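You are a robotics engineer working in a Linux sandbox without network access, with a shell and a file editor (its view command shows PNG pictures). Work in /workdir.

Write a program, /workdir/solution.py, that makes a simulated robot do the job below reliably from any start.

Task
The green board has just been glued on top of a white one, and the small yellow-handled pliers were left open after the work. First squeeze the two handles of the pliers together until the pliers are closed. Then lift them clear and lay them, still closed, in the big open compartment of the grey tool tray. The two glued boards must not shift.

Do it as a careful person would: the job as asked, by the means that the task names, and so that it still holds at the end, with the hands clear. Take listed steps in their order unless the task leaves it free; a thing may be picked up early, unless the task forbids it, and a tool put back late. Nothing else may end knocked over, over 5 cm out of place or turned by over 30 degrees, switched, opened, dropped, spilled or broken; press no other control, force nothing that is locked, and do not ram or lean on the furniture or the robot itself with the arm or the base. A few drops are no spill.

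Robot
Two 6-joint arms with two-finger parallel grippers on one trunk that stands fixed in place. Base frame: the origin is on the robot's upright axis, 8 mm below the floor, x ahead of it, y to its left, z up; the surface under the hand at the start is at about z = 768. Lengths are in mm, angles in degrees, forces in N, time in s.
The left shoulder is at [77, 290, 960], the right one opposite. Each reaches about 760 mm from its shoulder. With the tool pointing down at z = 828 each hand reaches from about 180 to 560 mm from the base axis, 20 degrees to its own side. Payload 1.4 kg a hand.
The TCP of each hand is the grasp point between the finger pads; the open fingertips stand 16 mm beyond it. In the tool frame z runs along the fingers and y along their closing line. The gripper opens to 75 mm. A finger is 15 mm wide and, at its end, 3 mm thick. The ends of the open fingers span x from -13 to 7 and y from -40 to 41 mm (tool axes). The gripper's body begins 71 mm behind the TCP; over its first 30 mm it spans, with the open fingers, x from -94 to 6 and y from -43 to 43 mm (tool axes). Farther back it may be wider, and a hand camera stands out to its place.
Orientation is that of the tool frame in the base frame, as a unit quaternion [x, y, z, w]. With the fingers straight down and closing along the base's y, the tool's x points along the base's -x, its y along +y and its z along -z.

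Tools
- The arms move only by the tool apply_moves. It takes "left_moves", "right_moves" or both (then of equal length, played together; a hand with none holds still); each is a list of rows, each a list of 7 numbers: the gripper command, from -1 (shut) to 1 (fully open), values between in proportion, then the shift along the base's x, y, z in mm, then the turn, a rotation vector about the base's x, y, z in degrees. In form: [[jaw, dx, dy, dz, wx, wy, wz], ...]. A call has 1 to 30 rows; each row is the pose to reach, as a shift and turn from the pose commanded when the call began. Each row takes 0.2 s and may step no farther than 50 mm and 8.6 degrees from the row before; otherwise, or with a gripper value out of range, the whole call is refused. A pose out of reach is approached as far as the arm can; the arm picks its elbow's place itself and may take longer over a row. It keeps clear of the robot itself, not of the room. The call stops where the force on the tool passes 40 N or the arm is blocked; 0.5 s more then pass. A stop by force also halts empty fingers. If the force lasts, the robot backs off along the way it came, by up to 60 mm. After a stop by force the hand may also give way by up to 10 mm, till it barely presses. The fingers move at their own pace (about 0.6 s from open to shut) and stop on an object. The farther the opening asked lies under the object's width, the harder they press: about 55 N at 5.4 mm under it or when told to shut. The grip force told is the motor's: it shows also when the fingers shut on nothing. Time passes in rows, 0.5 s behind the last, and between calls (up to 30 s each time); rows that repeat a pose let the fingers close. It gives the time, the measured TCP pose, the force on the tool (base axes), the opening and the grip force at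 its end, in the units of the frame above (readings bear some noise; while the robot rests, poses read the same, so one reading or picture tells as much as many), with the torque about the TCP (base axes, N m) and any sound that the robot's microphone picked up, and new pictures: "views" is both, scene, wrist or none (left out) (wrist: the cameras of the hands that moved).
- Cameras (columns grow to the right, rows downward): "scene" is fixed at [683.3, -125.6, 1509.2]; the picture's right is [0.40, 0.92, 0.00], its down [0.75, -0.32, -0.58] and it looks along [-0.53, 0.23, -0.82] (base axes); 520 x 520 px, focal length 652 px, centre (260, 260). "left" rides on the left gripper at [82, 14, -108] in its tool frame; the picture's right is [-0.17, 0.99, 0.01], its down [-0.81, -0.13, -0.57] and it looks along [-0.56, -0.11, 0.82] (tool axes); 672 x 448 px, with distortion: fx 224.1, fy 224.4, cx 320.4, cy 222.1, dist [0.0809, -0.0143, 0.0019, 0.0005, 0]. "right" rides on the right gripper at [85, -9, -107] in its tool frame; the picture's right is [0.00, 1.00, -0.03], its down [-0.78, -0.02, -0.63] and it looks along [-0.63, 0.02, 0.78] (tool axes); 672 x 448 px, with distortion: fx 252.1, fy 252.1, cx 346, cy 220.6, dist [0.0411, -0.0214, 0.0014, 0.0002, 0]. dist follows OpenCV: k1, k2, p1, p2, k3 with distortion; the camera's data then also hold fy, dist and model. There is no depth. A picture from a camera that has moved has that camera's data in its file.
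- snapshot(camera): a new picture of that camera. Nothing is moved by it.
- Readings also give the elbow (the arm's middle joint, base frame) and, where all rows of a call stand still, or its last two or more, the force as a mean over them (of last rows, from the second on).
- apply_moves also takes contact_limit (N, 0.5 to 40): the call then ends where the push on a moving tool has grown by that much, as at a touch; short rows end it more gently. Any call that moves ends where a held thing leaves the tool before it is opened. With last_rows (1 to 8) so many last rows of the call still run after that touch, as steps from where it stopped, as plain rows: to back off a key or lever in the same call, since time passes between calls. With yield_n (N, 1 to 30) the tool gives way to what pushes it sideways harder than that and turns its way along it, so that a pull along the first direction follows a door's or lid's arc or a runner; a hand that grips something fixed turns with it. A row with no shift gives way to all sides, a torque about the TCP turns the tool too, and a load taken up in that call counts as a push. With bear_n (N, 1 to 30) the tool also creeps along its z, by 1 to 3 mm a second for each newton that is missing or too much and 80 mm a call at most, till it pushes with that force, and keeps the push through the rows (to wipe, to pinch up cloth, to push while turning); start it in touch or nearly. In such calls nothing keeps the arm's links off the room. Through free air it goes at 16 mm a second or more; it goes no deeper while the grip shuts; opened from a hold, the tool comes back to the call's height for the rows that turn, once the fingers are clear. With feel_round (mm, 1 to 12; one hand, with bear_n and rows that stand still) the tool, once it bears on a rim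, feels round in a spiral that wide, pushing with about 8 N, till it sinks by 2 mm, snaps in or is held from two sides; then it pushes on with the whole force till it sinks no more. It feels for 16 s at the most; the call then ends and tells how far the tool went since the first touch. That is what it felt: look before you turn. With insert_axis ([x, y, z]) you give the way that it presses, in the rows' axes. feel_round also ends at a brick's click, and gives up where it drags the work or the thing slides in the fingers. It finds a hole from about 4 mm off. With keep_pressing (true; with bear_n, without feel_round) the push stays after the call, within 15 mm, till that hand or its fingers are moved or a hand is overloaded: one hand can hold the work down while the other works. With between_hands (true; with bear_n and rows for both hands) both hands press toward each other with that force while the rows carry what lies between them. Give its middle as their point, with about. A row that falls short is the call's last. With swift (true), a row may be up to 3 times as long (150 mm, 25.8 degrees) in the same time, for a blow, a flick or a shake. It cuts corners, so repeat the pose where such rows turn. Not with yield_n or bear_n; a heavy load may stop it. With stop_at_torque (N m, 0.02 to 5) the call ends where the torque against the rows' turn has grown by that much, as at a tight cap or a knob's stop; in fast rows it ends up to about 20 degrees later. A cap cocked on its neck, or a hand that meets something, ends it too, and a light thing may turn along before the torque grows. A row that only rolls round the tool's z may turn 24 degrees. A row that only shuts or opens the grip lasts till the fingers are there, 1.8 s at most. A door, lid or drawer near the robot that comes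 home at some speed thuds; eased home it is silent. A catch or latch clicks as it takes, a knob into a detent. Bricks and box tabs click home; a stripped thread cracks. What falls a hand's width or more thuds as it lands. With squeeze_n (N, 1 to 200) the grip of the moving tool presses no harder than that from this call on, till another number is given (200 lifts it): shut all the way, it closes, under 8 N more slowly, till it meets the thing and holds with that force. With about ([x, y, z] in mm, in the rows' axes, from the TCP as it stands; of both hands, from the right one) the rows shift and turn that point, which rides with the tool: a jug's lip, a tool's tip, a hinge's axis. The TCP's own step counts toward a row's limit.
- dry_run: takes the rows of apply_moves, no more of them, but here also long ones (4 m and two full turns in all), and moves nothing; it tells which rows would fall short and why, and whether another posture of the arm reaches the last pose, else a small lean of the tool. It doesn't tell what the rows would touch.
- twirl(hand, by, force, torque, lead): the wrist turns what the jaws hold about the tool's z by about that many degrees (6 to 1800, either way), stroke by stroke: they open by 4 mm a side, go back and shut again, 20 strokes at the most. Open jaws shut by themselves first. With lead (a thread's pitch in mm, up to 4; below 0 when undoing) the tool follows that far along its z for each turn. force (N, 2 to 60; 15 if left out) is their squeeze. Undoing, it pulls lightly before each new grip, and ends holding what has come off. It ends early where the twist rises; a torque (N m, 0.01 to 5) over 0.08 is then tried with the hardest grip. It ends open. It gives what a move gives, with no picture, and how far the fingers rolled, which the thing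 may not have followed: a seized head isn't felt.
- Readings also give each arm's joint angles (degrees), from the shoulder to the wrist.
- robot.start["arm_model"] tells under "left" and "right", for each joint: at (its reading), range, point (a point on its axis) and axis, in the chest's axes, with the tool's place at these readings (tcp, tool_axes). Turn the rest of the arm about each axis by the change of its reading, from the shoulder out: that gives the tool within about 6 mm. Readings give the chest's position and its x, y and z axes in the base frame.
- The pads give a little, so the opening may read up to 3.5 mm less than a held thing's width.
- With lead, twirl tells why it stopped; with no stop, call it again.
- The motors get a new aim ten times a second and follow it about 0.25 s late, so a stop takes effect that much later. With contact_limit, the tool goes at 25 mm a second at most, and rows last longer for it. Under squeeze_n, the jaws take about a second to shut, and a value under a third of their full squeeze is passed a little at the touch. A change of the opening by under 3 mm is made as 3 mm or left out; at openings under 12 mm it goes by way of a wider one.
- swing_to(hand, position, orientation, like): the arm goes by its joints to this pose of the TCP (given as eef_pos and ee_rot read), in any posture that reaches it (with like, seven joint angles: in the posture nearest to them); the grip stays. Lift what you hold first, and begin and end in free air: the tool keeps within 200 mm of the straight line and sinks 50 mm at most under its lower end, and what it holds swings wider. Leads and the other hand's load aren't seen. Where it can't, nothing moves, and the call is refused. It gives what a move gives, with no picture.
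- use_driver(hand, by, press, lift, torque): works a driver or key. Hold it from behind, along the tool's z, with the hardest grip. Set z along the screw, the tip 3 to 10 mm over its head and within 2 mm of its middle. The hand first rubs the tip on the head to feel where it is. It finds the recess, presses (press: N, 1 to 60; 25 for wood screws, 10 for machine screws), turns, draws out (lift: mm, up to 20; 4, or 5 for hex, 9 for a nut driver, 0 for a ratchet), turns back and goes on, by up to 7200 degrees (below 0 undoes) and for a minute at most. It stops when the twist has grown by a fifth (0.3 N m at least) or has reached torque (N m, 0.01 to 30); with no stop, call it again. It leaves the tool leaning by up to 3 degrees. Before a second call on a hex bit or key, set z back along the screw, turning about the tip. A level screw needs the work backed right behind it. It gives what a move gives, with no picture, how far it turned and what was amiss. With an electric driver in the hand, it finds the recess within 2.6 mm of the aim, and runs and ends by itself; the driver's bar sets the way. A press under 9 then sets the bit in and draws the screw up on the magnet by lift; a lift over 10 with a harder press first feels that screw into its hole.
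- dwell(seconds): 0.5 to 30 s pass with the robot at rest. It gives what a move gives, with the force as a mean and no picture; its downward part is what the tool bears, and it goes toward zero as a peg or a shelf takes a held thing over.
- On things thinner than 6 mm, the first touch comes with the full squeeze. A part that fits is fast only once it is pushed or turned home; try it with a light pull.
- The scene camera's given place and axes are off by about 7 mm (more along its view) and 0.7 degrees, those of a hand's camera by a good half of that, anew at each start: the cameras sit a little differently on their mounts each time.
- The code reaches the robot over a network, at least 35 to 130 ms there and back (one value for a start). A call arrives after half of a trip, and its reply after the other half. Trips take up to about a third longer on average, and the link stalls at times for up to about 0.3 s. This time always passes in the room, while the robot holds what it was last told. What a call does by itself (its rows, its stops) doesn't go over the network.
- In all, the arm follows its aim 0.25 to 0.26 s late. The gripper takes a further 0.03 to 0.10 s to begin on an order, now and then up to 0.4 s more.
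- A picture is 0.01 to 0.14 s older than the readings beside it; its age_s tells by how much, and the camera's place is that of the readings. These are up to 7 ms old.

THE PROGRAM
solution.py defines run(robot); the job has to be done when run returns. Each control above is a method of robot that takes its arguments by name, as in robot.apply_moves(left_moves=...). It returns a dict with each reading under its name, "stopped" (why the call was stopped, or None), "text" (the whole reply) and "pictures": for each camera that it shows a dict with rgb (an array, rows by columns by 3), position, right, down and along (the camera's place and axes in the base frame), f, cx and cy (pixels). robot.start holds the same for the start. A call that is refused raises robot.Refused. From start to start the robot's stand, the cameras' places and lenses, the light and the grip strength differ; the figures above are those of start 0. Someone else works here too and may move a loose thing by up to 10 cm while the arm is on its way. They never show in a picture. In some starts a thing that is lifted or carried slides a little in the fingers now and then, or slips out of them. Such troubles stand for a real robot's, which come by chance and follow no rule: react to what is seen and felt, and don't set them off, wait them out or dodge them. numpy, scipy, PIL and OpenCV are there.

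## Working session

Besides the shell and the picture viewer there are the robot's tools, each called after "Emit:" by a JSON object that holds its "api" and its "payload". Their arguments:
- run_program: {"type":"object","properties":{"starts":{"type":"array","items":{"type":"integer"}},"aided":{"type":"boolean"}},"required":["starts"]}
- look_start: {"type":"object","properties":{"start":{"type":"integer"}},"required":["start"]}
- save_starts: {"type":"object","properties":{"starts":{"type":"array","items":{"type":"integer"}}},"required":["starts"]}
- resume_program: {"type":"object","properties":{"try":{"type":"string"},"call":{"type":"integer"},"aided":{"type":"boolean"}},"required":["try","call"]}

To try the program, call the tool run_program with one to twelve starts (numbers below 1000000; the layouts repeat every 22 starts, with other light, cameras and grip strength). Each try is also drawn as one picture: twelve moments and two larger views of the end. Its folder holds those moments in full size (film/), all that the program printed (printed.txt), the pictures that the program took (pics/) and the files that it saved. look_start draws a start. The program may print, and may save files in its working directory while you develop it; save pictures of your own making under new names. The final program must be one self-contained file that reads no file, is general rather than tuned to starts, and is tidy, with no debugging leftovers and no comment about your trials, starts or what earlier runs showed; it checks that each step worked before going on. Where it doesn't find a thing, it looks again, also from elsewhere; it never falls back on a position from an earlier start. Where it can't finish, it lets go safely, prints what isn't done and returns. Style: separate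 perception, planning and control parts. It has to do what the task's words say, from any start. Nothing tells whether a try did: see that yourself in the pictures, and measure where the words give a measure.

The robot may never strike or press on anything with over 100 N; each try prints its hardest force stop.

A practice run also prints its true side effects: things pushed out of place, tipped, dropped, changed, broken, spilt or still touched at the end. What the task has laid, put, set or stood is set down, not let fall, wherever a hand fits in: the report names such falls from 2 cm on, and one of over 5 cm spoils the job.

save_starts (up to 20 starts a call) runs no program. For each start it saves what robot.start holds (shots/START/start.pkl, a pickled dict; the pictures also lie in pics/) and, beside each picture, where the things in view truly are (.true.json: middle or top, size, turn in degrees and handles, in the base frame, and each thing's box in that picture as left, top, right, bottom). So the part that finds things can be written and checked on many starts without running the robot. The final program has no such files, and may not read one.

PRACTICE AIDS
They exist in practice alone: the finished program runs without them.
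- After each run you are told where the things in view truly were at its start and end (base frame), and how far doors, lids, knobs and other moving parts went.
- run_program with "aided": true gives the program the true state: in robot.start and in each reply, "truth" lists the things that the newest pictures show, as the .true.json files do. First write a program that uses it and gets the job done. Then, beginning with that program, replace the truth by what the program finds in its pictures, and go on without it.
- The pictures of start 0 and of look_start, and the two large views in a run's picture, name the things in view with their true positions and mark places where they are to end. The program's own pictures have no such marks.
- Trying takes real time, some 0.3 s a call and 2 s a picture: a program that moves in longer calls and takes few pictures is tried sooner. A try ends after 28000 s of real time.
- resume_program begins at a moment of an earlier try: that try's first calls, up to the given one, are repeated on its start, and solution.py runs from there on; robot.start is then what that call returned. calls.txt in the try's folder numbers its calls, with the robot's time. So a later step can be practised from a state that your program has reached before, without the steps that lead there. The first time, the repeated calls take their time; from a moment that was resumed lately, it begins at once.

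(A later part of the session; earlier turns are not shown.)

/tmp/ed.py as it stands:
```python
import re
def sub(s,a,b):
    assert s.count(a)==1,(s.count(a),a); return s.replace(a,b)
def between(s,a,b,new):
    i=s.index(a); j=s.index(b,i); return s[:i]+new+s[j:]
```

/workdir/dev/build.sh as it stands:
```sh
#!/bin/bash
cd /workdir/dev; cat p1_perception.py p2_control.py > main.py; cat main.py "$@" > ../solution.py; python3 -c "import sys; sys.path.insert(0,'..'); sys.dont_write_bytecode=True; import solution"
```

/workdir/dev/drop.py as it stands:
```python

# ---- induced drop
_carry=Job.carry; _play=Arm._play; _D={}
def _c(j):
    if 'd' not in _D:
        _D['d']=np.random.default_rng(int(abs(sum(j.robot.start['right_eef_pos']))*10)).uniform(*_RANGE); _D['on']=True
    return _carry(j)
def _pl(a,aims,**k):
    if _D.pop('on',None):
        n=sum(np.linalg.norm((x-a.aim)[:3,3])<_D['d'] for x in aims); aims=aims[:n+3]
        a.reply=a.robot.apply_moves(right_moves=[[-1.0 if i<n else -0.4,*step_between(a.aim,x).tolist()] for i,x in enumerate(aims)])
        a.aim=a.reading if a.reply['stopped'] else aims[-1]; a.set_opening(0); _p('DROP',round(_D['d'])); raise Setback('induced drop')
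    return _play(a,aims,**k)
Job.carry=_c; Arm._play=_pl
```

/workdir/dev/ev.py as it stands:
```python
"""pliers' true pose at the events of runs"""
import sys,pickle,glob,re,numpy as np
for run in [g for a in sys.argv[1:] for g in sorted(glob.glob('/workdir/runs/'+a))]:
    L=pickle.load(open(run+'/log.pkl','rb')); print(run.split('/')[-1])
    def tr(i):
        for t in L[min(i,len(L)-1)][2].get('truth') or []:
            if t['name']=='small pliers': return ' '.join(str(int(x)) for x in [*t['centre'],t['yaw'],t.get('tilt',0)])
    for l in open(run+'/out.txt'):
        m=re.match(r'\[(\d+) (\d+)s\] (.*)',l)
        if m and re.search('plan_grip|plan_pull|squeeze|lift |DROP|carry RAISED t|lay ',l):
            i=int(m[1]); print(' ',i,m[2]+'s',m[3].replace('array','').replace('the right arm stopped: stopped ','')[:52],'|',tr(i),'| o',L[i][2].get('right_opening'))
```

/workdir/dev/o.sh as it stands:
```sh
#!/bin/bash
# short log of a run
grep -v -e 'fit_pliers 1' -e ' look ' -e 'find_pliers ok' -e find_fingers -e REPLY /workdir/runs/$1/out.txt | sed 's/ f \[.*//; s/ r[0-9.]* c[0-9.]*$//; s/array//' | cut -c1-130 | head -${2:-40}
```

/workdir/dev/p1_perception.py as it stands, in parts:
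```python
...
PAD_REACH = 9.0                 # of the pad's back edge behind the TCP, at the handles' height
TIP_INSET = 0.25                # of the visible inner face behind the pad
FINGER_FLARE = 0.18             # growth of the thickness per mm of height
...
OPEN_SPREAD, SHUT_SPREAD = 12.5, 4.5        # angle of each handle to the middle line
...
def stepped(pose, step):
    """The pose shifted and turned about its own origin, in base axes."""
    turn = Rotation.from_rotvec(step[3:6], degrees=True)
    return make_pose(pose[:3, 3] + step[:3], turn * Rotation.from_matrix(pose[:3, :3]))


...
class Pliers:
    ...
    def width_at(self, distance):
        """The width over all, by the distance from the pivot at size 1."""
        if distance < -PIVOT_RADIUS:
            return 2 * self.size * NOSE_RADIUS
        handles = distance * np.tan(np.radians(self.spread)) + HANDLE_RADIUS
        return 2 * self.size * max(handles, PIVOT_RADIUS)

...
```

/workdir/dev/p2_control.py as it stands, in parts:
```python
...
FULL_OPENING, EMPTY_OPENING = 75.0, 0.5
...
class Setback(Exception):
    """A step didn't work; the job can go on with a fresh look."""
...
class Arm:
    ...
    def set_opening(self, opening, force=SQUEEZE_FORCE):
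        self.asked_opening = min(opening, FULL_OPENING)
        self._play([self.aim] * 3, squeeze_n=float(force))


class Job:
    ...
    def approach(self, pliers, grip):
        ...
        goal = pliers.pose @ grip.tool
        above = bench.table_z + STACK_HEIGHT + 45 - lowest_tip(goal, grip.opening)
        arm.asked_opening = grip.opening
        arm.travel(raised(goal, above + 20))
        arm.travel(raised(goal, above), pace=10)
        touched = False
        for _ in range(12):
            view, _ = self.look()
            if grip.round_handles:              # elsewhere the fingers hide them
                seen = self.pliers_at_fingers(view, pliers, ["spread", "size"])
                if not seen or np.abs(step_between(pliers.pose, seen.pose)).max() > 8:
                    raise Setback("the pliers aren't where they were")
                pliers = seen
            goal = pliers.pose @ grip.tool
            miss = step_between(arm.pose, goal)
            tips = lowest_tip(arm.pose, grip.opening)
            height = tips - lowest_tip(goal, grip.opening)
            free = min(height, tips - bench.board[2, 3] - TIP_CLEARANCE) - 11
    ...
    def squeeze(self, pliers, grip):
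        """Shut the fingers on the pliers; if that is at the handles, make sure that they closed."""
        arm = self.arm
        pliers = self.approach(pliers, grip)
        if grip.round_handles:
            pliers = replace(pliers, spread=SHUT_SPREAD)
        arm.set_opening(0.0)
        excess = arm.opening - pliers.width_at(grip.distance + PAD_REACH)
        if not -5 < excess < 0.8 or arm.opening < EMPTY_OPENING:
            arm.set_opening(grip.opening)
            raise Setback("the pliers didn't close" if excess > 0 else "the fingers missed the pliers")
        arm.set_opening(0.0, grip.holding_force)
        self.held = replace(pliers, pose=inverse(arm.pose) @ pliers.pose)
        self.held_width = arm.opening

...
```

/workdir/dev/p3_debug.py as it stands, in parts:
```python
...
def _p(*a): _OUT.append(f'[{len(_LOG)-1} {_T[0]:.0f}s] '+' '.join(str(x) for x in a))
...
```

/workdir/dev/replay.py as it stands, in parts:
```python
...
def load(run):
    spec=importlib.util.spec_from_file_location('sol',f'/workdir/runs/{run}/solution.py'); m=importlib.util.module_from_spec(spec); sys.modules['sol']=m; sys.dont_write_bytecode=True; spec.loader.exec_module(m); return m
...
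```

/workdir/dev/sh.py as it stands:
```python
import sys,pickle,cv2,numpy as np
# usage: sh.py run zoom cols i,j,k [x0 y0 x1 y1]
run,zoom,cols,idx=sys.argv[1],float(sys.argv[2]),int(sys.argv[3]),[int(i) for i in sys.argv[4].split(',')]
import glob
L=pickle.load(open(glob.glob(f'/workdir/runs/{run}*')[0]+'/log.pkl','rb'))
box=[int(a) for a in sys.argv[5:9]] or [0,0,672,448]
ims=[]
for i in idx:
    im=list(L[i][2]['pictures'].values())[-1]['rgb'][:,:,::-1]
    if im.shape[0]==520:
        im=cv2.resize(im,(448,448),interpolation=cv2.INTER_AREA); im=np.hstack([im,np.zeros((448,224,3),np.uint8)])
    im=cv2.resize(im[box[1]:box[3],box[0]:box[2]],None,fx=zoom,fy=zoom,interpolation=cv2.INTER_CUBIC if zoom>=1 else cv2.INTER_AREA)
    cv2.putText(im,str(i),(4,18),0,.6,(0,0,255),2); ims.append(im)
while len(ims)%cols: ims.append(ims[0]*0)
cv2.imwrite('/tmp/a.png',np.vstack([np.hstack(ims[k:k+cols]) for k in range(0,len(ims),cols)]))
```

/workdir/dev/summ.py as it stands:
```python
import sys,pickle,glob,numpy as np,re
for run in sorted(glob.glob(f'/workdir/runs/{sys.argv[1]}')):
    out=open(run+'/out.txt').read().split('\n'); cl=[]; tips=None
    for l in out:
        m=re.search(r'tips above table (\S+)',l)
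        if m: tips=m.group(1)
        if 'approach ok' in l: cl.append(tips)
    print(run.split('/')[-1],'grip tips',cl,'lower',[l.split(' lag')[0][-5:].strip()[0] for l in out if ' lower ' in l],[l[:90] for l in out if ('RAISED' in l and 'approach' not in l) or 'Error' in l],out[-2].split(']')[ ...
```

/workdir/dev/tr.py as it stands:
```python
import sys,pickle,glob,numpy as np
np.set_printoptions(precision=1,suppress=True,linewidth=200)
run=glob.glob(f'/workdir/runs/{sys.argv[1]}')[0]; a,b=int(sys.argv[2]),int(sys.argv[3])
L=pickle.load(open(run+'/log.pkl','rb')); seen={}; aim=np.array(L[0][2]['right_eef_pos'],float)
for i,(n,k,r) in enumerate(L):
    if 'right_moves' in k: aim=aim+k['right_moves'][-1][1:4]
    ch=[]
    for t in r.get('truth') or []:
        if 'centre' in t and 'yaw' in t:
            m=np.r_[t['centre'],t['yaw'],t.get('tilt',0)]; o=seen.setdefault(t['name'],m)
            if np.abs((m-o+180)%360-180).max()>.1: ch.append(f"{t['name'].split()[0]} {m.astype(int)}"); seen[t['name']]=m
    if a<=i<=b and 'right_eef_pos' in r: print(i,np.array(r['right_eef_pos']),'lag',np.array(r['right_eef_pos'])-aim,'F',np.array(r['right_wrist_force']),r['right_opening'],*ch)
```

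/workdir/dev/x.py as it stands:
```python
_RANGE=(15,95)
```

```bash
cd /workdir/dev && python3 ev.py 028_start31 028_start32 028_start34; ./o.sh 028_start32; cat > mv.py <<'EOF'
"""when did other things move"""
import sys,pickle,glob,numpy as np
for run in [g for a in sys.argv[1:] for g in sorted(glob.glob('/workdir/runs/'+a))]:
    L=pickle.load(open(run+'/log.pkl','rb')); seen={}; o=[]
    for i,(n,k,r) in enumerate(L):
        for t in r.get('truth') or []:
            if 'centre' in t and 'yaw' in t and t['name'].split()[-1] in('cover','plaque','tray'):
                m=np.r_[t['centre'],t['yaw']]; p=seen.setdefault(t['name'],m)
                d=(m-p+180)%360-180
                if np.abs(d).max()>.1: o.append(f"{i}:{t['name'].split()[-1]}{d.astype(int).tolist()}"); seen[t['name']]=m
    print(run.split('/')[-1],*o)
EOF
python3 mv.py '027*' '028*'
```

```text
028_start31
  8 15s plan_grip (20, 43.8, ([20.3,  0. , -3.1]), 180, 0) | 347 -143 789 -180 0 | o 75.0
  28 46s squeeze ok | 344 -143 789 -172 0 | o 12.2
  30 50s lift RAISED the arm stopped (stopped in row 1 (right | 327 -136 789 -179 0 | o 0.0
  37 60s plan_grip (20, 36.1, ([21.5,  0. , -3.4]), -180, 0) | 327 -136 789 -179 0 | o 75.0
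  56 88s squeeze ok | 328 -137 789 -179 0 | o 12.2
  58 92s lift ok | 326 -138 831 -179 1 | o 12.2
  75 122s lay ok | 265 86 769 176 0 | o 26.0
  82 132s plan_grip (20, 35.0, ([20.3, -0. , -5.1]), -180, 0) | 265 86 769 176 0 | o 74.8
028_start32
  8 16s plan_grip (20, 42.6, ([19.9, -0. , -3. ]), 180, 0) | 332 -195 789 175 0 | o 75.1
  25 45s squeeze ok | 330 -194 789 -177 1 | o 11.6
  27 48s lift ok | 327 -196 833 -177 1 | o 11.6
  28 58s carry RAISED the arm stopped (stopped in row 19 (rig | 293 -24 780 -122 15 | o 0.0
  35 70s plan_grip (27, 20.3, ([27.2,  0. , -7.8]), 180, 0) | 293 -24 780 -122 15 | o 75.1
  59 103s squeeze ok | 292 -24 780 -121 15 | o 13.9
  61 107s lift ok | 290 -28 821 -121 16 | o 13.9
  76 133s lay ok | 288 34 769 -120 0 | o 27.9
  83 143s plan_grip (20, 34.1, ([18.8,  0. , -4.7]), -180, 0) | 287 32 769 -118 0 | o 74.5
028_start34
  8 15s plan_grip (20, 42.1, ([19.2, -0. , -2.8]), 180, 0) | 375 -205 780 177 0 | o 75.0
  29 46s squeeze ok | 374 -205 780 -176 1 | o 11.1
  31 50s lift ok | 370 -206 821 -176 1 | o 11.1
  32 58s carry RAISED the arm stopped (stopped in row 7 (righ | 348 -134 756 137 0 | o 0.0
  39 68s plan_grip (20, 18.9, ([18.5,  0. , -4.6]), -180, 0) | 348 -134 756 137 0 | o 74.6
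  84 120s squeeze ok | 348 -134 756 137 0 | o 11.8
  86 123s lift ok | 346 -135 799 137 1 | o 11.8
  103 152s lay ok | 307 24 759 172 0 | o 25.5
  110 162s plan_grip (20, 34.2, ([18.9, -0. , -4.7]), 180, 0) | 307 24 759 172 0 | o 74.8
[2 4s] survey [ 337.3 -188.9  760.1] tray [312.6   8.6 755.5] -5.3 1.010
[8 16s] fit_pliers 2 [ 324.5 -200.4  764.1] yaw 58.5 slope 0.7 size 0.995 spread 12.4 
[8 16s] plan_grip (20, 42.6, ([19.9, -0. , -3. ]), 180, 0)
[21 38s] lower 11.6 False lag 3.2
[23 40s] approach ok
[25 45s] squeeze ok
[27 48s] check_held opening 11.6 force 8.2 held [20.1  0.  14.2] yaw 179.5 slope 0.1 size 1.033 spread 4.5 
[27 48s] lift ok
[27 48s] plan_laying [276.9  45.2 758.3] heading 54 tilt 0.2
[28 58s] carry RAISED the arm stopped (stopped in row 19 (right hand): the held thing left the tool; the commanded pose is now the
[35 70s] fit_pliers 2 [301.6 -31.9 758.8] yaw 114.0 slope -12.9 size 0.940 spread 4.8 
[35 70s] plan_grip (27, 20.3, ([27.2,  0. , -7.8]), 180, 0)
[55 97s] lower 29.1 False lag 3.4
[57 99s] approach ok
[59 103s] squeeze ok
[61 107s] check_held opening 13.9 force 16.3 held [26.5 -0.5  8.2] yaw 179.8 slope -0.1 size 0.958 spread 4.5 
[61 107s] lift ok
[61 107s] plan_laying [284.4  50.8 756.8] heading 114 tilt 0.1
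[63 114s] check_held opening 13.9 force 16.3 held [26.5 -0.5  8.2] yaw 179.8 slope -0.1 size 0.958 spread 4.5 
[63 114s] plan_laying [284.4  50.8 756.8] heading 114 tilt 0.1
[64 120s] carry ok
[67 124s] check_held opening 13.9 force 16.2 held [26.5 -0.5  8.2] yaw 179.8 slope -0.1 size 0.958 spread 4.5 
[74 131s] lower 17.8 True lag 12.6
[76 133s] lay ok
[83 143s] fit_pliers 2 [292.4  24.4 743.1] yaw 118.3 slope 3.9 size 0.941 spread 4.8 
[83 143s] plan_grip (20, 34.1, ([18.8,  0. , -4.7]), -180, 0)
027_start20
027_start22
027_start24
027_start25
027_start28
027_start39
028_start29
028_start30
028_start31
028_start32 60:tray[-1, -1, 0, 0] 74:tray[1, 0, 0, 0] 76:tray[4, 2, 0, -1]
028_start33
028_start34 32:cover[-1, 0, 0, 0]
028_start35
028_start36 40:tray[1, 0, 0, 0]
```

```bash
cd /workdir/dev && python3 tr.py 028_start32 66 78 | cut -c1-170; python3 tr.py 028_start31 28 31 | cut -c1-170;  python3 sh.py 028_start32 1 2 35,57,67,81
```

```text
66 [268.5  52.8 793.6] lag [  4.9 -11.9   7.2] F [1.5 1.6 0.8] 13.9 small [ 285   33  785 -119    2]
67 [268.3  52.8 793.5] lag [  4.7 -11.9   7.1] F [-0.2 -0.2  1.5] 13.9
68 [268.1  52.5 789.8] lag [  4.5 -12.2   6.4] F [0.  0.1 1.3] 13.9 small [ 285   33  782 -119    2]
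69 [268.6  52.8 787.9] lag [  5.  -11.9   7.5] F [ 0.2 -1.   1.4] 13.9 small [ 285   33  780 -119    2]
70 [268.2  52.7 785.2] lag [  4.6 -12.    7.8] F [-0.4  0.7  0.9] 13.9 small [ 285   33  777 -119    2]
71 [267.8  52.5 782.5] lag [  4.2 -12.2   8.1] F [-0.8 -1.6  1.9] 13.9 small [ 285   33  774 -119    2]
72 [267.9  52.5 782.4] lag [  4.3 -12.2  10.9] F [ 1.7 -0.4  2.7] 13.9
73 [267.9  52.5 782.3] lag [  4.3 -12.2  13.6] F [-0.1  0.3  4.3] 13.9
74 [267.8  52.6 781.6] lag [  4.2 -12.1  15.7] F [-1.  -3.9  5.9] 13.9 small [ 285   33  774 -120    2] grey [306   0 773 175   0]
75 [268.1  52.5 782.7] lag [  4.5 -12.2   5.7] F [0.8 0.1 2.1] 13.9 small [ 285   33  774 -119    2]
76 [267.6  51.6 782.8] lag [  4.  -13.1   5.8] F [-0.1 -0.7  0.4] 27.9 small [ 288   34  769 -120    0] blue [339  31 772 174   0] grey [310   2 773 174   0]
77 [266.8  48.2 864.5] lag [  2.9 -16.9  -5.1] F [-0.4 -1.3 -2.4] 27.9 small [ 287   32  769 -118    0]
78 [266.7  48.4 864.6] lag [  2.8 -16.7  -5. ] F [ 1.2  0.4 -0.9] 74.5
28 [ 345.2 -142.4  805.2] lag [0.9 0.4 1.4] F [ 0.1 -0.3  0.8] 12.2
29 [ 344.4 -144.   850.2] lag [-0.8 -1.6 -5. ] F [ 4.4  3.1 -1.4] 12.0 small [ 325 -136  792 -180    5]
30 [ 344.7 -143.9  851.5] lag [-0.5 -1.5 -3.7] F [-0.4  1.1  0.5] 0.0 small [ 327 -136  789 -179    0]
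31 [ 342.6 -145.3  869.1] lag [-2.6 -2.9 -8.3] F [-1.5  0.3 -1.4] 0.0
```

View /tmp/a.png

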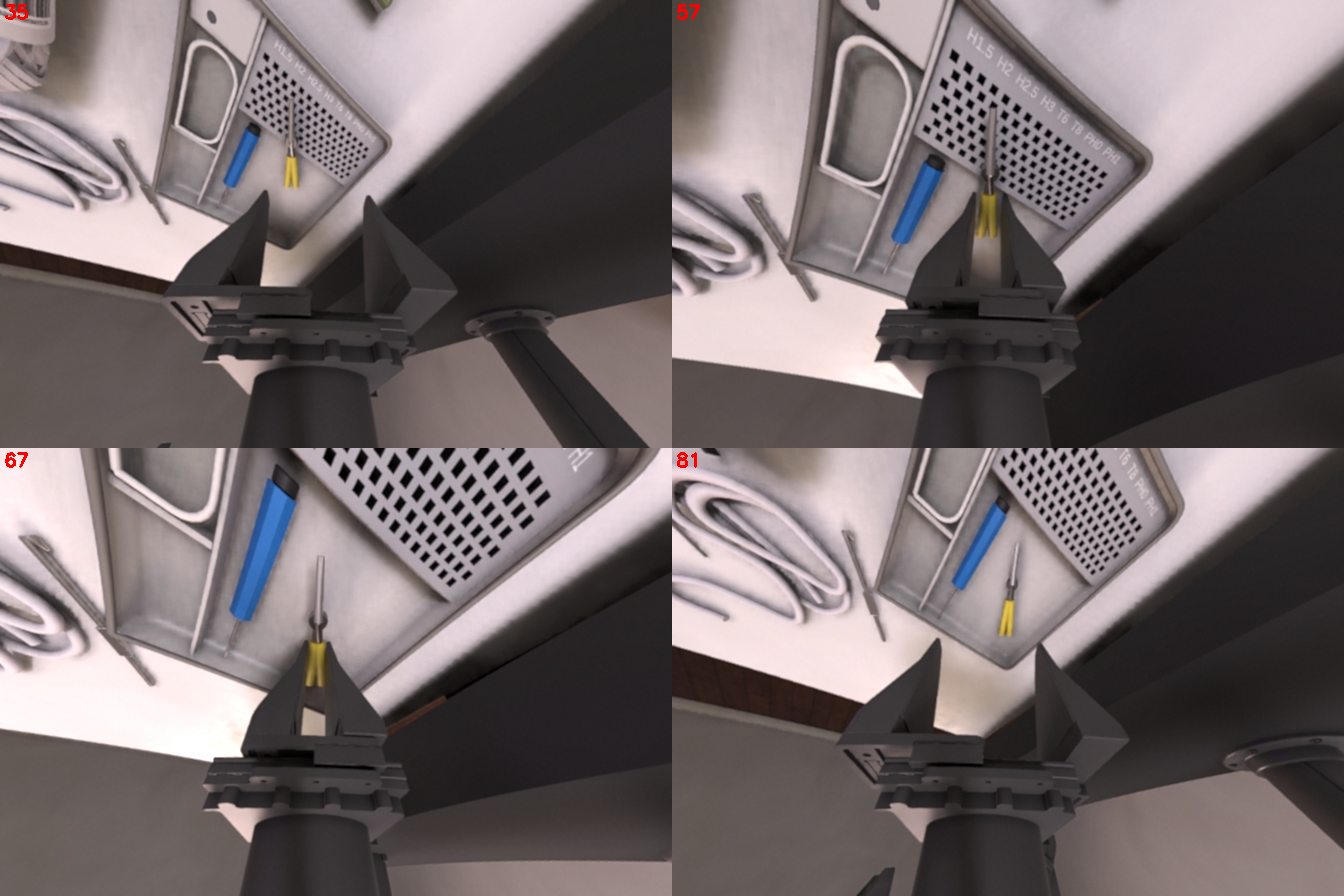

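```bash
cd /workdir/dev && python3 - <<'EOF'
import pickle,numpy as np
np.set_printoptions(precision=1,suppress=True)
for run in ('028_start32','028_start34','021_start24','014_start22'):
    L=pickle.load(open(f'/workdir/runs/{run}/log.pkl','rb')); aim=np.array(L[0][2]['right_eef_pos'],float); k0=None; lags=[]
    for i,(n,k,r) in enumerate(L):
        if 'right_moves' not in k: continue
        aim=aim+k['right_moves'][-1][1:4]; p=np.array(r['right_eef_pos'])
        if r['stopped']: aim=p.copy(); k0=i; print(run,'before',np.median(lags,axis=0)); lags=[]
        lags.append(p-aim)
        if k0 and i-k0<4: print('  ',i,p,p-aim)
    print('  after',np.median(lags,axis=0))
EOF
```

```text
028_start32 before [1.3 0.4 1.9]
   28 [272.7  32.1 825.6] [0. 0. 0.]
   29 [270.9  29.2 863.7] [-1.8 -2.9 -7.3]
   30 [271.1  29.4 863.8] [-1.6 -2.7 -7.2]
   31 [271.1  29.4 863.8] [-1.6 -2.7 -7.2]
  after [0.  1.3 2.8]
028_start34 before [0.6 1.5 3.2]
   32 [ 350.2 -132.9  832.9] [0. 0. 0.]
   33 [ 348.9 -134.2  859.5] [-1.3 -1.3 -5.2]
   34 [ 349.1 -133.9  861.4] [-1.1 -1.  -3.3]
   35 [ 349.1 -133.9  861.4] [-1.1 -1.  -3.3]
  after [-1.4  1.1  3.9]
021_start24 before [-0.  -1.1  1.7]
   62 [331.7 -67.  823.8] [0. 0. 0.]
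   63 [329.  -69.7 856.5] [-2.7 -2.7 -6.4]
   64 [329.2 -69.3 858. ] [-2.5 -2.3 -4.9]
   65 [329.2 -69.3 858.1] [-2.5 -2.3 -4.8]
  after [1.3 0.3 2.8]
014_start22 before [0.9 1.4 4. ]
   27 [360.2  31.6 855.3] [0. 0. 0.]
   28 [358.2  29.  899. ] [-2.  -2.6 -9.4]
   29 [358.6  29.  902.5] [-1.6 -2.6 -5.9]
   30 [358.6  29.  902.5] [-1.6 -2.6 -5.9]
  after [-1.7  0.9  1.9]
```

```bash
cd /workdir/dev && sed -i "s/^    ch=\[\]/    if r.get('stopped'): aim=np.array(r['right_eef_pos'],float)\n    ch=[]/" tr.py && cat > fake.py <<'EOF'

# ---- pretend that things were moved: corrupt the belief
_F={}
def _rng(j): return _F.setdefault('r',np.random.default_rng(int(abs(sum(j.robot.start['right_eef_pos']))*10)))
def _off(j,lo,hi):
    r=_rng(j); a=r.uniform(0,6.28); d=r.uniform(lo,hi); return np.r_[d*np.cos(a),d*np.sin(a),0,0,0,r.uniform(-25,25)]
_ms=Job.measure_pliers; _ca=Job.carry
def _ms2(j,rough):
    if 'a' not in _F:
        _F['a']=o=_off(j,50,100); _p('FAKE rough',o); rough=replace(rough,pose=stepped(rough.pose,o))
    p=_ms(j,rough)
    if p and 'b' not in _F:
        _F['b']=o=_off(j,5,60); _p('FAKE pliers',o); p=replace(p,pose=stepped(p.pose,o))
    return p
def _ca2(j):
    if 'c' not in _F:
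        _F['c']=o=_off(j,30,100); _p('FAKE tray',o); j.bench.tray=replace(j.bench.tray,pose=stepped(j.bench.tray.pose,o))
    return _ca(j)
Job.measure_pliers=_ms2; Job.carry=_ca2
EOF
./build.sh p3_debug.py fake.py
```

```text
(no output)
```

Emit:
{"api": "run_program", "payload": {"starts": [37,38,40,41,42,43], "aided": true}}

```text
start 37: the program ran to its end; ended at 121 s after 64 calls; force stops 0; side effects: none; picture: runs/029_start37/film.png
truly, at the start (base frame, mm): small pliers middle [336.0, -124.0, 786.0], turned 178.0 degrees; pliers handle middle [330.0, -113.0, 786.0], turned to -0.0 degrees (shut -16.0, open 3.0); grey tool tray top [280.0, 107.0, 760.0], turned 180.0 degrees; green printed cover middle [336.0, -124.0, 775.0], turned 178.0 degrees; white printed plaque middle [336.0, -124.0, 763.0], turned 178.0 degrees; blue screwdriver middle [329.0, 103.0, 768.0], turned 178.0 degrees; grey tool tray middle [301.0, 76.0, 769.0], turned 180.0 degrees; white yarn skein middle [475.0, 37.0, 796.0], turned -13.0 degrees; crochet hook middle [409.0, 189.0, 760.0], turned 178.0 degrees; white yarn length middle [497.0, 207.0, 764.0]; yarn end middle [514.0, -24.0, 763.0]; tweezer leg middle [545.0, 96.0, 762.0], turned to -0.0 degrees (shut 0.0, open 6.0); black tweezers middle [547.0, 101.0, 764.0], turned 177.0 degrees; hex driver middle [570.0, 178.0, 763.0], turned 178.0 degrees; white printed bracket middle [589.0, -295.0, 780.0], turned 178.0 degrees
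truly, at the end (base frame, mm): small pliers middle [264.0, 105.0, 765.0], turned -176.0 degrees; pliers handle middle [263.0, 114.0, 766.0], turned to -16.0 degrees (shut -16.0, open 3.0); grey tool tray top [280.0, 107.0, 760.0], turned 180.0 degrees; green printed cover middle [336.0, -124.0, 775.0], turned 178.0 degrees; white printed plaque middle [336.0, -124.0, 763.0], turned 178.0 degrees; blue screwdriver middle [329.0, 103.0, 768.0], turned 178.0 degrees; grey tool tray middle [301.0, 76.0, 769.0], turned 180.0 degrees; crochet hook middle [409.0, 189.0, 760.0], turned 178.0 degrees; white yarn skein middle [475.0, 37.0, 796.0], turned -13.0 degrees; white yarn length middle [497.0, 207.0, 764.0]; tweezer leg middle [545.0, 96.0, 762.0], turned to -0.0 degrees (shut 0.0, open 6.0); black tweezers middle [547.0, 101.0, 764.0], turned 177.0 degrees; hex driver middle [570.0, 178.0, 763.0], turned 178.0 degrees
truly, parts that move: pliers handle turns from -16 (shut) to 3 (open) degrees: -0 at the start, -16 to -0 on the way, -16 at the end; tweezer leg turns from 0 (shut) to 6 (open) degrees: -0 at the start, -0 to -0 on the way, -0 at the end
Trying again: the pliers aren't where they were.
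Done: the pliers lie closed in the tray's big compartment.

start 38: the program ran to its end; ended at 147 s after 87 calls; force stops 0; side effects: none; picture: runs/029_start38/film.png
truly, at the start (base frame, mm): small pliers middle [441.0, -99.0, 786.0], turned -176.0 degrees; pliers handle middle [434.0, -89.0, 787.0], turned to 0.0 degrees (shut -16.0, open 3.0); grey tool tray top [353.0, 126.0, 761.0], turned -176.0 degrees; green printed cover middle [441.0, -99.0, 776.0], turned -176.0 degrees; white printed plaque middle [441.0, -99.0, 764.0], turned -176.0 degrees; grey tool tray middle [377.0, 96.0, 771.0], turned -176.0 degrees; blue screwdriver middle [410.0, 127.0, 769.0], turned -176.0 degrees; crochet hook middle [479.0, 219.0, 761.0], turned -176.0 degrees; white yarn skein middle [561.0, 76.0, 797.0], turned -7.0 degrees; white yarn length middle [560.0, 248.0, 765.0]
truly, at the end (base frame, mm): small pliers middle [349.0, 123.0, 766.0], turned 78.0 degrees; pliers handle middle [357.0, 121.0, 766.0], turned to -16.0 degrees (shut -16.0, open 3.0); grey tool tray top [352.0, 126.0, 761.0], turned -176.0 degrees; green printed cover middle [441.0, -99.0, 776.0], turned -176.0 degrees; white printed plaque middle [441.0, -99.0, 764.0], turned -176.0 degrees; blue screwdriver middle [409.0, 127.0, 769.0], turned -176.0 degrees; grey tool tray middle [377.0, 95.0, 771.0], turned -176.0 degrees; crochet hook middle [479.0, 219.0, 761.0], turned -176.0 degrees; white yarn skein middle [561.0, 76.0, 797.0], turned -7.0 degrees; white yarn length middle [560.0, 248.0, 765.0]; tweezer leg middle [639.0, 130.0, 762.0], turned to -0.0 degrees (shut 0.0, open 6.0); hex driver middle [640.0, 227.0, 764.0], turned -176.0 degrees
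truly, parts that move: pliers handle turns from -16 (shut) to 3 (open) degrees: 0 at the start, -16 to 0 on the way, -16 at the end; tweezer leg turns from 0 (shut) to 6 (open) degrees: -0 at the start, -0 to -0 on the way, -0 at the end
Trying again: the pliers aren't where they were.
Done: the pliers lie closed in the tray's big compartment.

start 40: the program ran to its end; ended at 125 s after 67 calls; force stops 0; side effects: none; picture: runs/029_start40/film.png
truly, at the start (base frame, mm): small pliers middle [331.0, -172.0, 785.0], turned 173.0 degrees; pliers handle middle [326.0, -161.0, 786.0], turned to -0.0 degrees (shut -16.0, open 3.0); grey tool tray top [287.0, 66.0, 760.0], turned 173.0 degrees; green printed cover middle [331.0, -172.0, 775.0], turned 173.0 degrees; white printed plaque middle [331.0, -172.0, 763.0], turned 173.0 degrees; grey tool tray middle [305.0, 31.0, 770.0], turned 173.0 degrees; blue screwdriver middle [343.0, 57.0, 768.0], turned 173.0 degrees; white yarn skein middle [482.0, -23.0, 796.0], turned -18.0 degrees; crochet hook middle [428.0, 134.0, 760.0], turned 173.0 degrees; yarn end middle [516.0, -86.0, 763.0]; white yarn length middle [521.0, 142.0, 764.0]; tweezer leg middle [557.0, 30.0, 762.0], turned to -0.0 degrees (shut 0.0, open 6.0); white printed bracket middle [570.0, -362.0, 778.0], turned 173.0 degrees; hex driver middle [588.0, 111.0, 763.0], turned 173.0 degrees
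truly, at the end (base frame, mm): small pliers middle [282.0, 76.0, 765.0], turned -122.0 degrees; pliers handle middle [275.0, 81.0, 766.0], turned to -16.0 degrees (shut -16.0, open 3.0); grey tool tray top [287.0, 66.0, 760.0], turned 173.0 degrees; green printed cover middle [331.0, -172.0, 775.0], turned 173.0 degrees; white printed plaque middle [331.0, -172.0, 763.0], turned 173.0 degrees; grey tool tray middle [305.0, 31.0, 770.0], turned 173.0 degrees; blue screwdriver middle [343.0, 57.0, 768.0], turned 173.0 degrees; crochet hook middle [428.0, 134.0, 760.0], turned 173.0 degrees; white yarn skein middle [482.0, -23.0, 796.0], turned -18.0 degrees; white yarn length middle [521.0, 142.0, 764.0]; yarn end middle [516.0, -86.0, 763.0]; tweezer leg middle [557.0, 30.0, 762.0], turned to -0.0 degrees (shut 0.0, open 6.0); black tweezers middle [559.0, 36.0, 763.0], turned 173.0 degrees; hex driver middle [588.0, 111.0, 763.0], turned 173.0 degrees
truly, parts that move: pliers handle turns from -16 (shut) to 3 (open) degrees: -0 at the start, -16 to -0 on the way, -16 at the end; tweezer leg turns from 0 (shut) to 6 (open) degrees: -0 at the start, -0 to -0 on the way, -0 at the end
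Trying again: the pliers aren't where they were.
Done: the pliers lie closed in the tray's big compartment.

start 41: the program ran to its end; ended at 124 s after 66 calls; force stops 0; side effects: none; picture: runs/029_start41/film.png
truly, at the start (base frame, mm): small pliers middle [436.0, -101.0, 789.0], turned -176.0 degrees; pliers handle middle [429.0, -90.0, 789.0], turned to -0.0 degrees (shut -16.0, open 3.0); grey tool tray top [348.0, 124.0, 763.0], turned -176.0 degrees; green printed cover middle [436.0, -101.0, 778.0], turned -176.0 degrees; white printed plaque middle [436.0, -101.0, 766.0], turned -176.0 degrees; grey tool tray middle [372.0, 94.0, 773.0], turned -176.0 degrees; blue screwdriver middle [404.0, 126.0, 771.0], turned -176.0 degrees; crochet hook middle [473.0, 218.0, 763.0], turned -176.0 degrees; white yarn skein middle [556.0, 75.0, 799.0], turned -7.0 degrees; yarn end middle [601.0, 19.0, 766.0]; white yarn length middle [554.0, 252.0, 767.0]; tweezer leg middle [619.0, 141.0, 764.0], turned to -0.0 degrees (shut 0.0, open 6.0); white printed bracket middle [706.0, -242.0, 783.0], turned -176.0 degrees; black tweezers middle [620.0, 147.0, 766.0], turned -176.0 degrees
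truly, at the end (base frame, mm): small pliers middle [340.0, 123.0, 768.0], turned -102.0 degrees; pliers handle middle [332.0, 125.0, 769.0], turned to -16.0 degrees (shut -16.0, open 3.0); grey tool tray top [348.0, 124.0, 763.0], turned -176.0 degrees; green printed cover middle [436.0, -101.0, 778.0], turned -176.0 degrees; white printed plaque middle [436.0, -101.0, 766.0], turned -176.0 degrees; grey tool tray middle [372.0, 94.0, 773.0], turned -176.0 degrees; blue screwdriver middle [404.0, 126.0, 771.0], turned -176.0 degrees; crochet hook middle [473.0, 218.0, 763.0], turned -176.0 degrees; white yarn skein middle [556.0, 75.0, 799.0], turned -7.0 degrees; white yarn length middle [554.0, 252.0, 767.0]; yarn end middle [601.0, 19.0, 766.0]; tweezer leg middle [619.0, 141.0, 764.0], turned to -0.0 degrees (shut 0.0, open 6.0); black tweezers middle [620.0, 147.0, 766.0], turned -176.0 degrees; hex driver middle [635.0, 226.0, 766.0], turned -176.0 degrees
truly, parts that move: pliers handle turns from -16 (shut) to 3 (open) degrees: -0 at the start, -16 to -0 on the way, -16 at the end; tweezer leg turns from 0 (shut) to 6 (open) degrees: -0 at the start, -0 to -0 on the way, -0 at the end
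Trying again: the pliers aren't where they were.
Done: the pliers lie closed in the tray's big compartment.

start 42: the program ran to its end; ended at 149 s after 88 calls; force stops 0; side effects: none; picture: runs/029_start42/film.png
truly, at the start (base frame, mm): small pliers middle [387.0, -117.0, 782.0], turned -178.0 degrees; pliers handle middle [381.0, -107.0, 782.0], turned to 0.0 degrees (shut -16.0, open 3.0); grey tool tray top [309.0, 113.0, 756.0], turned -178.0 degrees; green printed cover middle [387.0, -117.0, 772.0], turned -178.0 degrees; white printed plaque middle [387.0, -117.0, 760.0], turned -178.0 degrees; blue screwdriver middle [366.0, 111.0, 765.0], turned -178.0 degrees; grey tool tray middle [332.0, 81.0, 767.0], turned -178.0 degrees; white yarn skein middle [515.0, 53.0, 792.0], turned -9.0 degrees; crochet hook middle [439.0, 200.0, 756.0], turned -178.0 degrees; white yarn length middle [506.0, 211.0, 761.0]; yarn end middle [558.0, -5.0, 760.0]; tweezer leg middle [592.0, 88.0, 758.0], turned to -0.0 degrees (shut 0.0, open 6.0); black tweezers middle [595.0, 93.0, 759.0], turned 162.0 degrees; hex driver middle [601.0, 201.0, 759.0], turned -178.0 degrees; white printed bracket middle [651.0, -270.0, 775.0], turned -178.0 degrees
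truly, at the end (base frame, mm): small pliers middle [300.0, 107.0, 762.0], turned 176.0 degrees; pliers handle middle [301.0, 116.0, 762.0], turned to -16.0 degrees (shut -16.0, open 3.0); grey tool tray top [309.0, 113.0, 756.0], turned -178.0 degrees; green printed cover middle [387.0, -117.0, 772.0], turned -178.0 degrees; white printed plaque middle [387.0, -117.0, 760.0], turned -178.0 degrees; grey tool tray middle [332.0, 81.0, 767.0], turned -178.0 degrees; blue screwdriver middle [366.0, 111.0, 765.0], turned -178.0 degrees; crochet hook middle [439.0, 200.0, 756.0], turned -178.0 degrees; white yarn skein middle [515.0, 53.0, 792.0], turned -9.0 degrees; white yarn length middle [506.0, 211.0, 761.0]; yarn end middle [558.0, -5.0, 760.0]; tweezer leg middle [592.0, 88.0, 758.0], turned to -0.0 degrees (shut 0.0, open 6.0); black tweezers middle [595.0, 93.0, 759.0], turned 162.0 degrees; hex driver middle [601.0, 201.0, 759.0], turned -178.0 degrees
truly, parts that move: pliers handle turns from -16 (shut) to 3 (open) degrees: 0 at the start, -16 to 0 on the way, -16 at the end; tweezer leg turns from 0 (shut) to 6 (open) degrees: -0 at the start, -0 to -0 on the way, -0 at the end
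Trying again: the pliers aren't where they were.
Trying again: the arm stopped (stopped in row 8 (right hand): the held thing left the tool; the commanded pose is now the measured one).
Done: the pliers lie closed in the tray's big compartment.

start 43: the program ran to its end; ended at 110 s after 63 calls; force stops 0; side effects: none; picture: runs/029_start43/film.png
truly, at the start (base frame, mm): small pliers middle [349.0, -168.0, 784.0], turned 173.0 degrees; pliers handle middle [344.0, -156.0, 785.0], turned to -0.0 degrees (shut -16.0, open 3.0); grey tool tray top [314.0, 62.0, 758.0], turned 175.0 degrees; green printed cover middle [349.0, -168.0, 774.0], turned 173.0 degrees; white printed plaque middle [349.0, -168.0, 762.0], turned 173.0 degrees; grey tool tray middle [332.0, 29.0, 768.0], turned 175.0 degrees; blue screwdriver middle [360.0, 60.0, 767.0], turned 173.0 degrees; white yarn skein middle [500.0, -18.0, 795.0], turned -18.0 degrees; crochet hook middle [445.0, 139.0, 759.0], turned 173.0 degrees; white yarn length middle [524.0, 145.0, 763.0]; yarn end middle [534.0, -81.0, 762.0]; tweezer leg middle [574.0, 35.0, 760.0], turned to -0.0 degrees (shut 0.0, open 6.0); black tweezers middle [577.0, 41.0, 762.0], turned 173.0 degrees; white printed bracket middle [588.0, -357.0, 779.0], turned 173.0 degrees; hex driver middle [606.0, 116.0, 761.0], turned 173.0 degrees
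truly, at the end (base frame, mm): small pliers middle [299.0, 63.0, 764.0], turned 180.0 degrees; pliers handle middle [299.0, 72.0, 765.0], turned to -16.0 degrees (shut -16.0, open 3.0); grey tool tray top [314.0, 62.0, 758.0], turned 175.0 degrees; green printed cover middle [349.0, -168.0, 774.0], turned 173.0 degrees; white printed plaque middle [349.0, -168.0, 762.0], turned 173.0 degrees; blue screwdriver middle [360.0, 60.0, 767.0], turned 173.0 degrees; grey tool tray middle [332.0, 29.0, 768.0], turned 175.0 degrees; crochet hook middle [445.0, 139.0, 759.0], turned 173.0 degrees; white yarn skein middle [500.0, -18.0, 795.0], turned -18.0 degrees; white yarn length middle [524.0, 145.0, 763.0]; yarn end middle [534.0, -81.0, 762.0]; tweezer leg middle [574.0, 35.0, 760.0], turned to -0.0 degrees (shut 0.0, open 6.0); black tweezers middle [577.0, 41.0, 762.0], turned 173.0 degrees; hex driver middle [606.0, 116.0, 761.0], turned 173.0 degrees
truly, parts that move: pliers handle turns from -16 (shut) to 3 (open) degrees: -0 at the start, -16 to -0 on the way, -16 at the end; tweezer leg turns from 0 (shut) to 6 (open) degrees: -0 at the start, -0 to -0 on the way, -0 at the end
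Trying again: the pliers aren't where they were.
Done: the pliers lie closed in the tray's big compartment.
```

```bash
cd /workdir/dev && python3 mv.py '029*'; python3 ev.py 029_start42 029_start38 | grep -v plan_; grep -h 'FAKE tray' ../runs/029*/out.txt; ./o.sh 029_start38 | tail -16; python3 summ.py '02[789]*' | cut -c1-70
```

```text
029_start37
029_start38 79:tray[0, -1, 0, 0]
029_start40
029_start41
029_start42
029_start43
029_start42
  11 19s squeeze RAISED the pliers aren't where they were | 387 -117 782 -178 0 | o 41.9
  37 59s squeeze ok | 386 -116 782 -170 1 | o 10.9
  38 61s lift RAISED the arm stopped (stopped in row 8 (right | 381 -119 782 -170 0 | o 0.0
  62 98s squeeze ok | 380 -118 782 -169 0 | o 11.8
  64 102s lift ok | 377 -120 824 -169 1 | o 11.8
  80 136s lay ok | 300 107 762 176 0 | o 25.9
029_start38
  11 22s squeeze RAISED the pliers aren't where they were | 441 -99 786 -176 0 | o 43.0
  60 93s squeeze ok | 439 -99 786 -169 1 | o 11.2
  62 96s lift ok | 437 -100 827 -169 1 | o 11.2
  79 134s lay ok | 349 123 766 78 0 | o 25.0
[39 67s] FAKE tray [-37.   63.3   0.    0.    0.    0.5]
[62 96s] FAKE tray [-31.6  80.1   0.    0.    0.    4.9]
[40 71s] FAKE tray [-23.7  33.    0.    0.    0.   11.5]
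[41 73s] FAKE tray [  6.  -41.7   0.    0.    0.   -6.8]
[64 102s] FAKE tray [-68.6  14.8   0.    0.    0.    4.1]
[38 63s] FAKE tray [ 23.2 -21.3   0.    0.    0.   -6. ]
[58 88s] approach ok
[60 93s] squeeze ok
[62 96s] check_held opening 11.2 force 8.8 held [20.4  0.1 14.6] yaw 179.3 slope 1.1 size 0.970 spread 4.5 
[62 96s] lift ok
[62 96s] FAKE tray [-31.6  80.1   0.    0.    0.    4.9]
[62 96s] plan_laying [316.2 201.6 779.3] heading -42 tilt 5.1
[65 109s] check_held opening 11.0 force 8.2 held [20. -0. 14.] yaw 179.4 slope 2.1 size 0.970 spread 4.5 
[65 109s] plan_laying [339.7 119.1 778.7] heading -47 tilt 9.2
[67 116s] check_held opening 11.0 force 7.6 held [20. -0. 14.] yaw 179.4 slope 2.1 size 0.970 spread 4.5 
[67 116s] plan_laying [353.5 117.8 778.7] heading -48 tilt 9.2
[68 122s] carry ok
[71 126s] check_held opening 11.0 force 8.2 held [20. -0. 14.] yaw 179.4 slope 2.1 size 0.970 spread 4.5 
[77 132s] lower 19.0 True lag 12.4
[79 134s] lay ok
[86 144s] fit_pliers 2 [348.2 132.6 765.6] yaw -47.5 slope -0.1 size 0.921 spread 4.8 
[86 144s] plan_grip (20, 33.8, ([18.4,  0. , -4.6]), 180, 0)
027_start20 grip tips ['26.2'] lower ['F', 'T'] [] [55 94s
027_start22 grip tips ['25.8'] lower ['F', 'T'] [] [52 88s
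027_start24 grip tips ['26.8'] lower ['F', 'T'] [] [54 95s
027_start25 grip tips ['25.7'] lower ['F', 'T'] [] [59 95s
027_start28 grip tips ['26.0'] lower ['F', 'T'] [] [55 93s
027_start39 grip tips ['26.0'] lower ['F', 'T'] [] [55 90s
028_start29 grip tips ['25.5'] lower ['F', 'T'] [] [49 90s
028_start30 grip tips ['26.2'] lower ['F', 'T'] [] [48 88s
028_start31 grip tips ['26.1', '26.8'] lower ['F', 'F', 'T'] ['[30 50s
028_start32 grip tips ['26.4', '7.0'] lower ['F', 'F', 'T'] ['[28 58s]
028_start33 grip tips ['26.4'] lower ['F', 'T'] [] [53 96s
028_start34 grip tips ['25.5', '0.7'] lower ['F', 'F', 'T'] ['[32 58s]
028_start35 grip tips ['26.1'] lower ['F', 'T'] [] [48 85s
028_start36 grip tips ['26.3'] lower ['F', 'T'] [] [49 85s
029_start37 grip tips ['26.4'] lower ['F', 'T'] ["[11 21s] squeeze RAI
029_start38 grip tips ['26.4'] lower ['F', 'F', 'T'] ["[11 22s] squeez
029_start40 grip tips ['26.1'] lower ['F', 'T'] ["[11 23s] squeeze RAI
029_start41 grip tips ['26.3'] lower ['F', 'T'] ["[13 28s] squeeze RAI
029_start42 grip tips ['26.4', '26.3'] lower ['F', 'F', 'T'] ["[11 19s
029_start43 grip tips ['25.9'] lower ['F', 'T'] ["[11 20s] squeeze RAI
```

```bash
cd /workdir/dev && cat > exc.py <<'EOF'
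import sys,pickle,glob,re,numpy as np
rows=[]
for run in [g for a in sys.argv[1:] for g in sorted(glob.glob('/workdir/runs/'+a))]:
    L=pickle.load(open(run+'/log.pkl','rb'))
    for l in open(run+'/out.txt'):
        if m:=re.search(r'plan_grip \((-?\d+)',l): d=int(m[1])
        if m:=re.search(r'fit_pliers .* size (\S+) spread (\S+)',l): s,sp=float(m[1]),float(m[2])
        if m:=re.match(r'\[(\d+) .*approach ok',l):
            r=L[int(m[1])+1][2]; w=2*s*((d+9)*np.tan(np.radians(4.5))+4)
            rows.append((sp<6,d,round(r['right_opening']-w,1),s,r['right_grasp_force']))
for sh in (False,True): print('shut' if sh else 'open',[f'{d}:{e}' for a,d,e,s,f in rows if a==sh])
print(sorted(f for *_,f in rows))
EOF
python3 exc.py '02[16789]*'; sed -n '/^\[2[0-9] /,/approach ok/p' ../runs/029_start38/out.txt | grep -e look -e lower | cut -c1-140
```

```text
open ['36:-1.7', '36:-1.4', '29:-0.2', '36:-1.0', '36:-2.1', '36:-1.6', '36:-1.6', '20:-1.9', '20:-1.7', '20:-1.8', '20:-2.1', '20:-1.4', '20:-1.7', '20:-1.8', '20:-2.0', '20:-2.3', '20:-2.3', '20:-2.1', '20:-1.8', '20:-1.9', '20:-1.7', '20:-2.1', '20:-2.1', '20:-1.8', '20:-2.6', '20:-2.2', '20:-2.0', '20:-2.2']
shut ['52:-1.3', '36:-1.1', '36:-0.6', '44:-1.2', '36:-0.4', '52:-1.5', '36:-1.5', '44:-0.3', '44:-1.0', '12:-2.1', '5:0.8', '20:-1.7', '27:0.2', '20:-1.0', '27:-1.8']
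[41.1, 41.2, 41.3, 41.6, 42.4, 42.8, 43.0, 43.5, 44.6, 45.4, 45.7, 45.9, 45.9, 46.0, 46.4, 47.0, 47.3, 49.4, 49.7, 49.9, 50.0, 50.0, 50.3, 50.4, 51.2, 51.3, 51.3, 51.8, 51.9, 52.2, 52.7, 53.1, 53.3, 54.2, 54.6, 54.6, 54.8, 55.0, 55.0, 55.1, 55.4, 55.5, 55.6]
[21 40s] look True err [-0.8  5.  -0.8 -0.1 -1.2 -1.1] tips above table 76.7 tilt 0.8 lag 7.1 tcp [438.7 -87.9 850.3]
[23 44s] look True err [-0.7  5.  -1.1 -0.1 -1.3 -1.1] tips above table 50.9 tilt 0.3 lag 6.5 tcp [438.4 -90.6 824.4]
[25 48s] look True err [-0.7  5.  -0.9 -0.2 -1.2 -1.1] tips above table 37.5 tilt 0.3 lag 6.8 tcp [438.  -91.9 811. ]
[32 57s] lower 11.5 False lag 4.4 f [-2.5, -1.6, 0.9]
[34 58s] look True err [ 0.2  4.2 -1.5 -0.2 -1.3 -1.3] tips above table 25.0 tilt 0.8 lag 1.7 tcp [438.8 -93.  798.6]
[36 63s] look True err [-0.1  4.5 -1.7 -0.2 -1.3 -1.3] tips above table 56.4 tilt 2.1 lag -8.2 tcp [436.3 -94.5 830.5]
[38 67s] look True err [-0.1  3.2 -1.1 -0.2 -1.2 -1.4] tips above table 42.2 tilt 0.2 lag -4.3 tcp [439.3 -92.4 815.6]
[40 71s] look True err [ 0.1  3.1 -1.5 -0.1 -1.  -1.3] tips above table 39.1 tilt 0.3 lag -1.7 tcp [438.7 -90.9 812.6]
[56 86s] lower 13.1 False lag 5.4 f [1.3, 0.1, 2.2]
[58 88s] look True err [ 0.2  3.4 -1.2 -0.  -1.2 -1.4] tips above table 26.4 tilt 1.3 lag 1.7 tcp [438.7 -90.6 800.2]
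```

```bash
cd /workdir/dev && python3 - <<'EOF'
import sys; sys.path.insert(0,'/tmp')
from ed import *
s=open('p2_control.py').read()
s=between(s,'''        if grip.round_handles:
            pliers = replace(pliers, spread=SHUT_SPREAD)''','''        arm.set_opening(0.0, grip.holding_force)''','''        closing = grip.round_handles and not pliers.shut
        if grip.round_handles:
            pliers = replace(pliers, spread=SHUT_SPREAD)
        arm.set_opening(0.0)
        excess = arm.opening + PAD_GIVE - pliers.width_at(grip.distance + PAD_REACH)
        if not -3 < excess < (1.3 if closing else 4) or arm.opening < EMPTY_OPENING:
            arm.set_opening(grip.opening)
            raise Setback("the pliers didn't close" if excess > 0 else "the fingers missed the pliers")
''')
open('p2_control.py','w').write(s)
s=open('p1_perception.py').read()
s=sub(s,'''TIP_INSET = 0.25''','''PAD_GIVE = 2.0                  # of both pads under the full squeeze
TIP_INSET = 0.25''')
open('p1_perception.py','w').write(s)
EOF
echo '_RANGE=(45,185)' > x.py; ./build.sh p3_debug.py drop.py x.py
```

```text
(no output)
```

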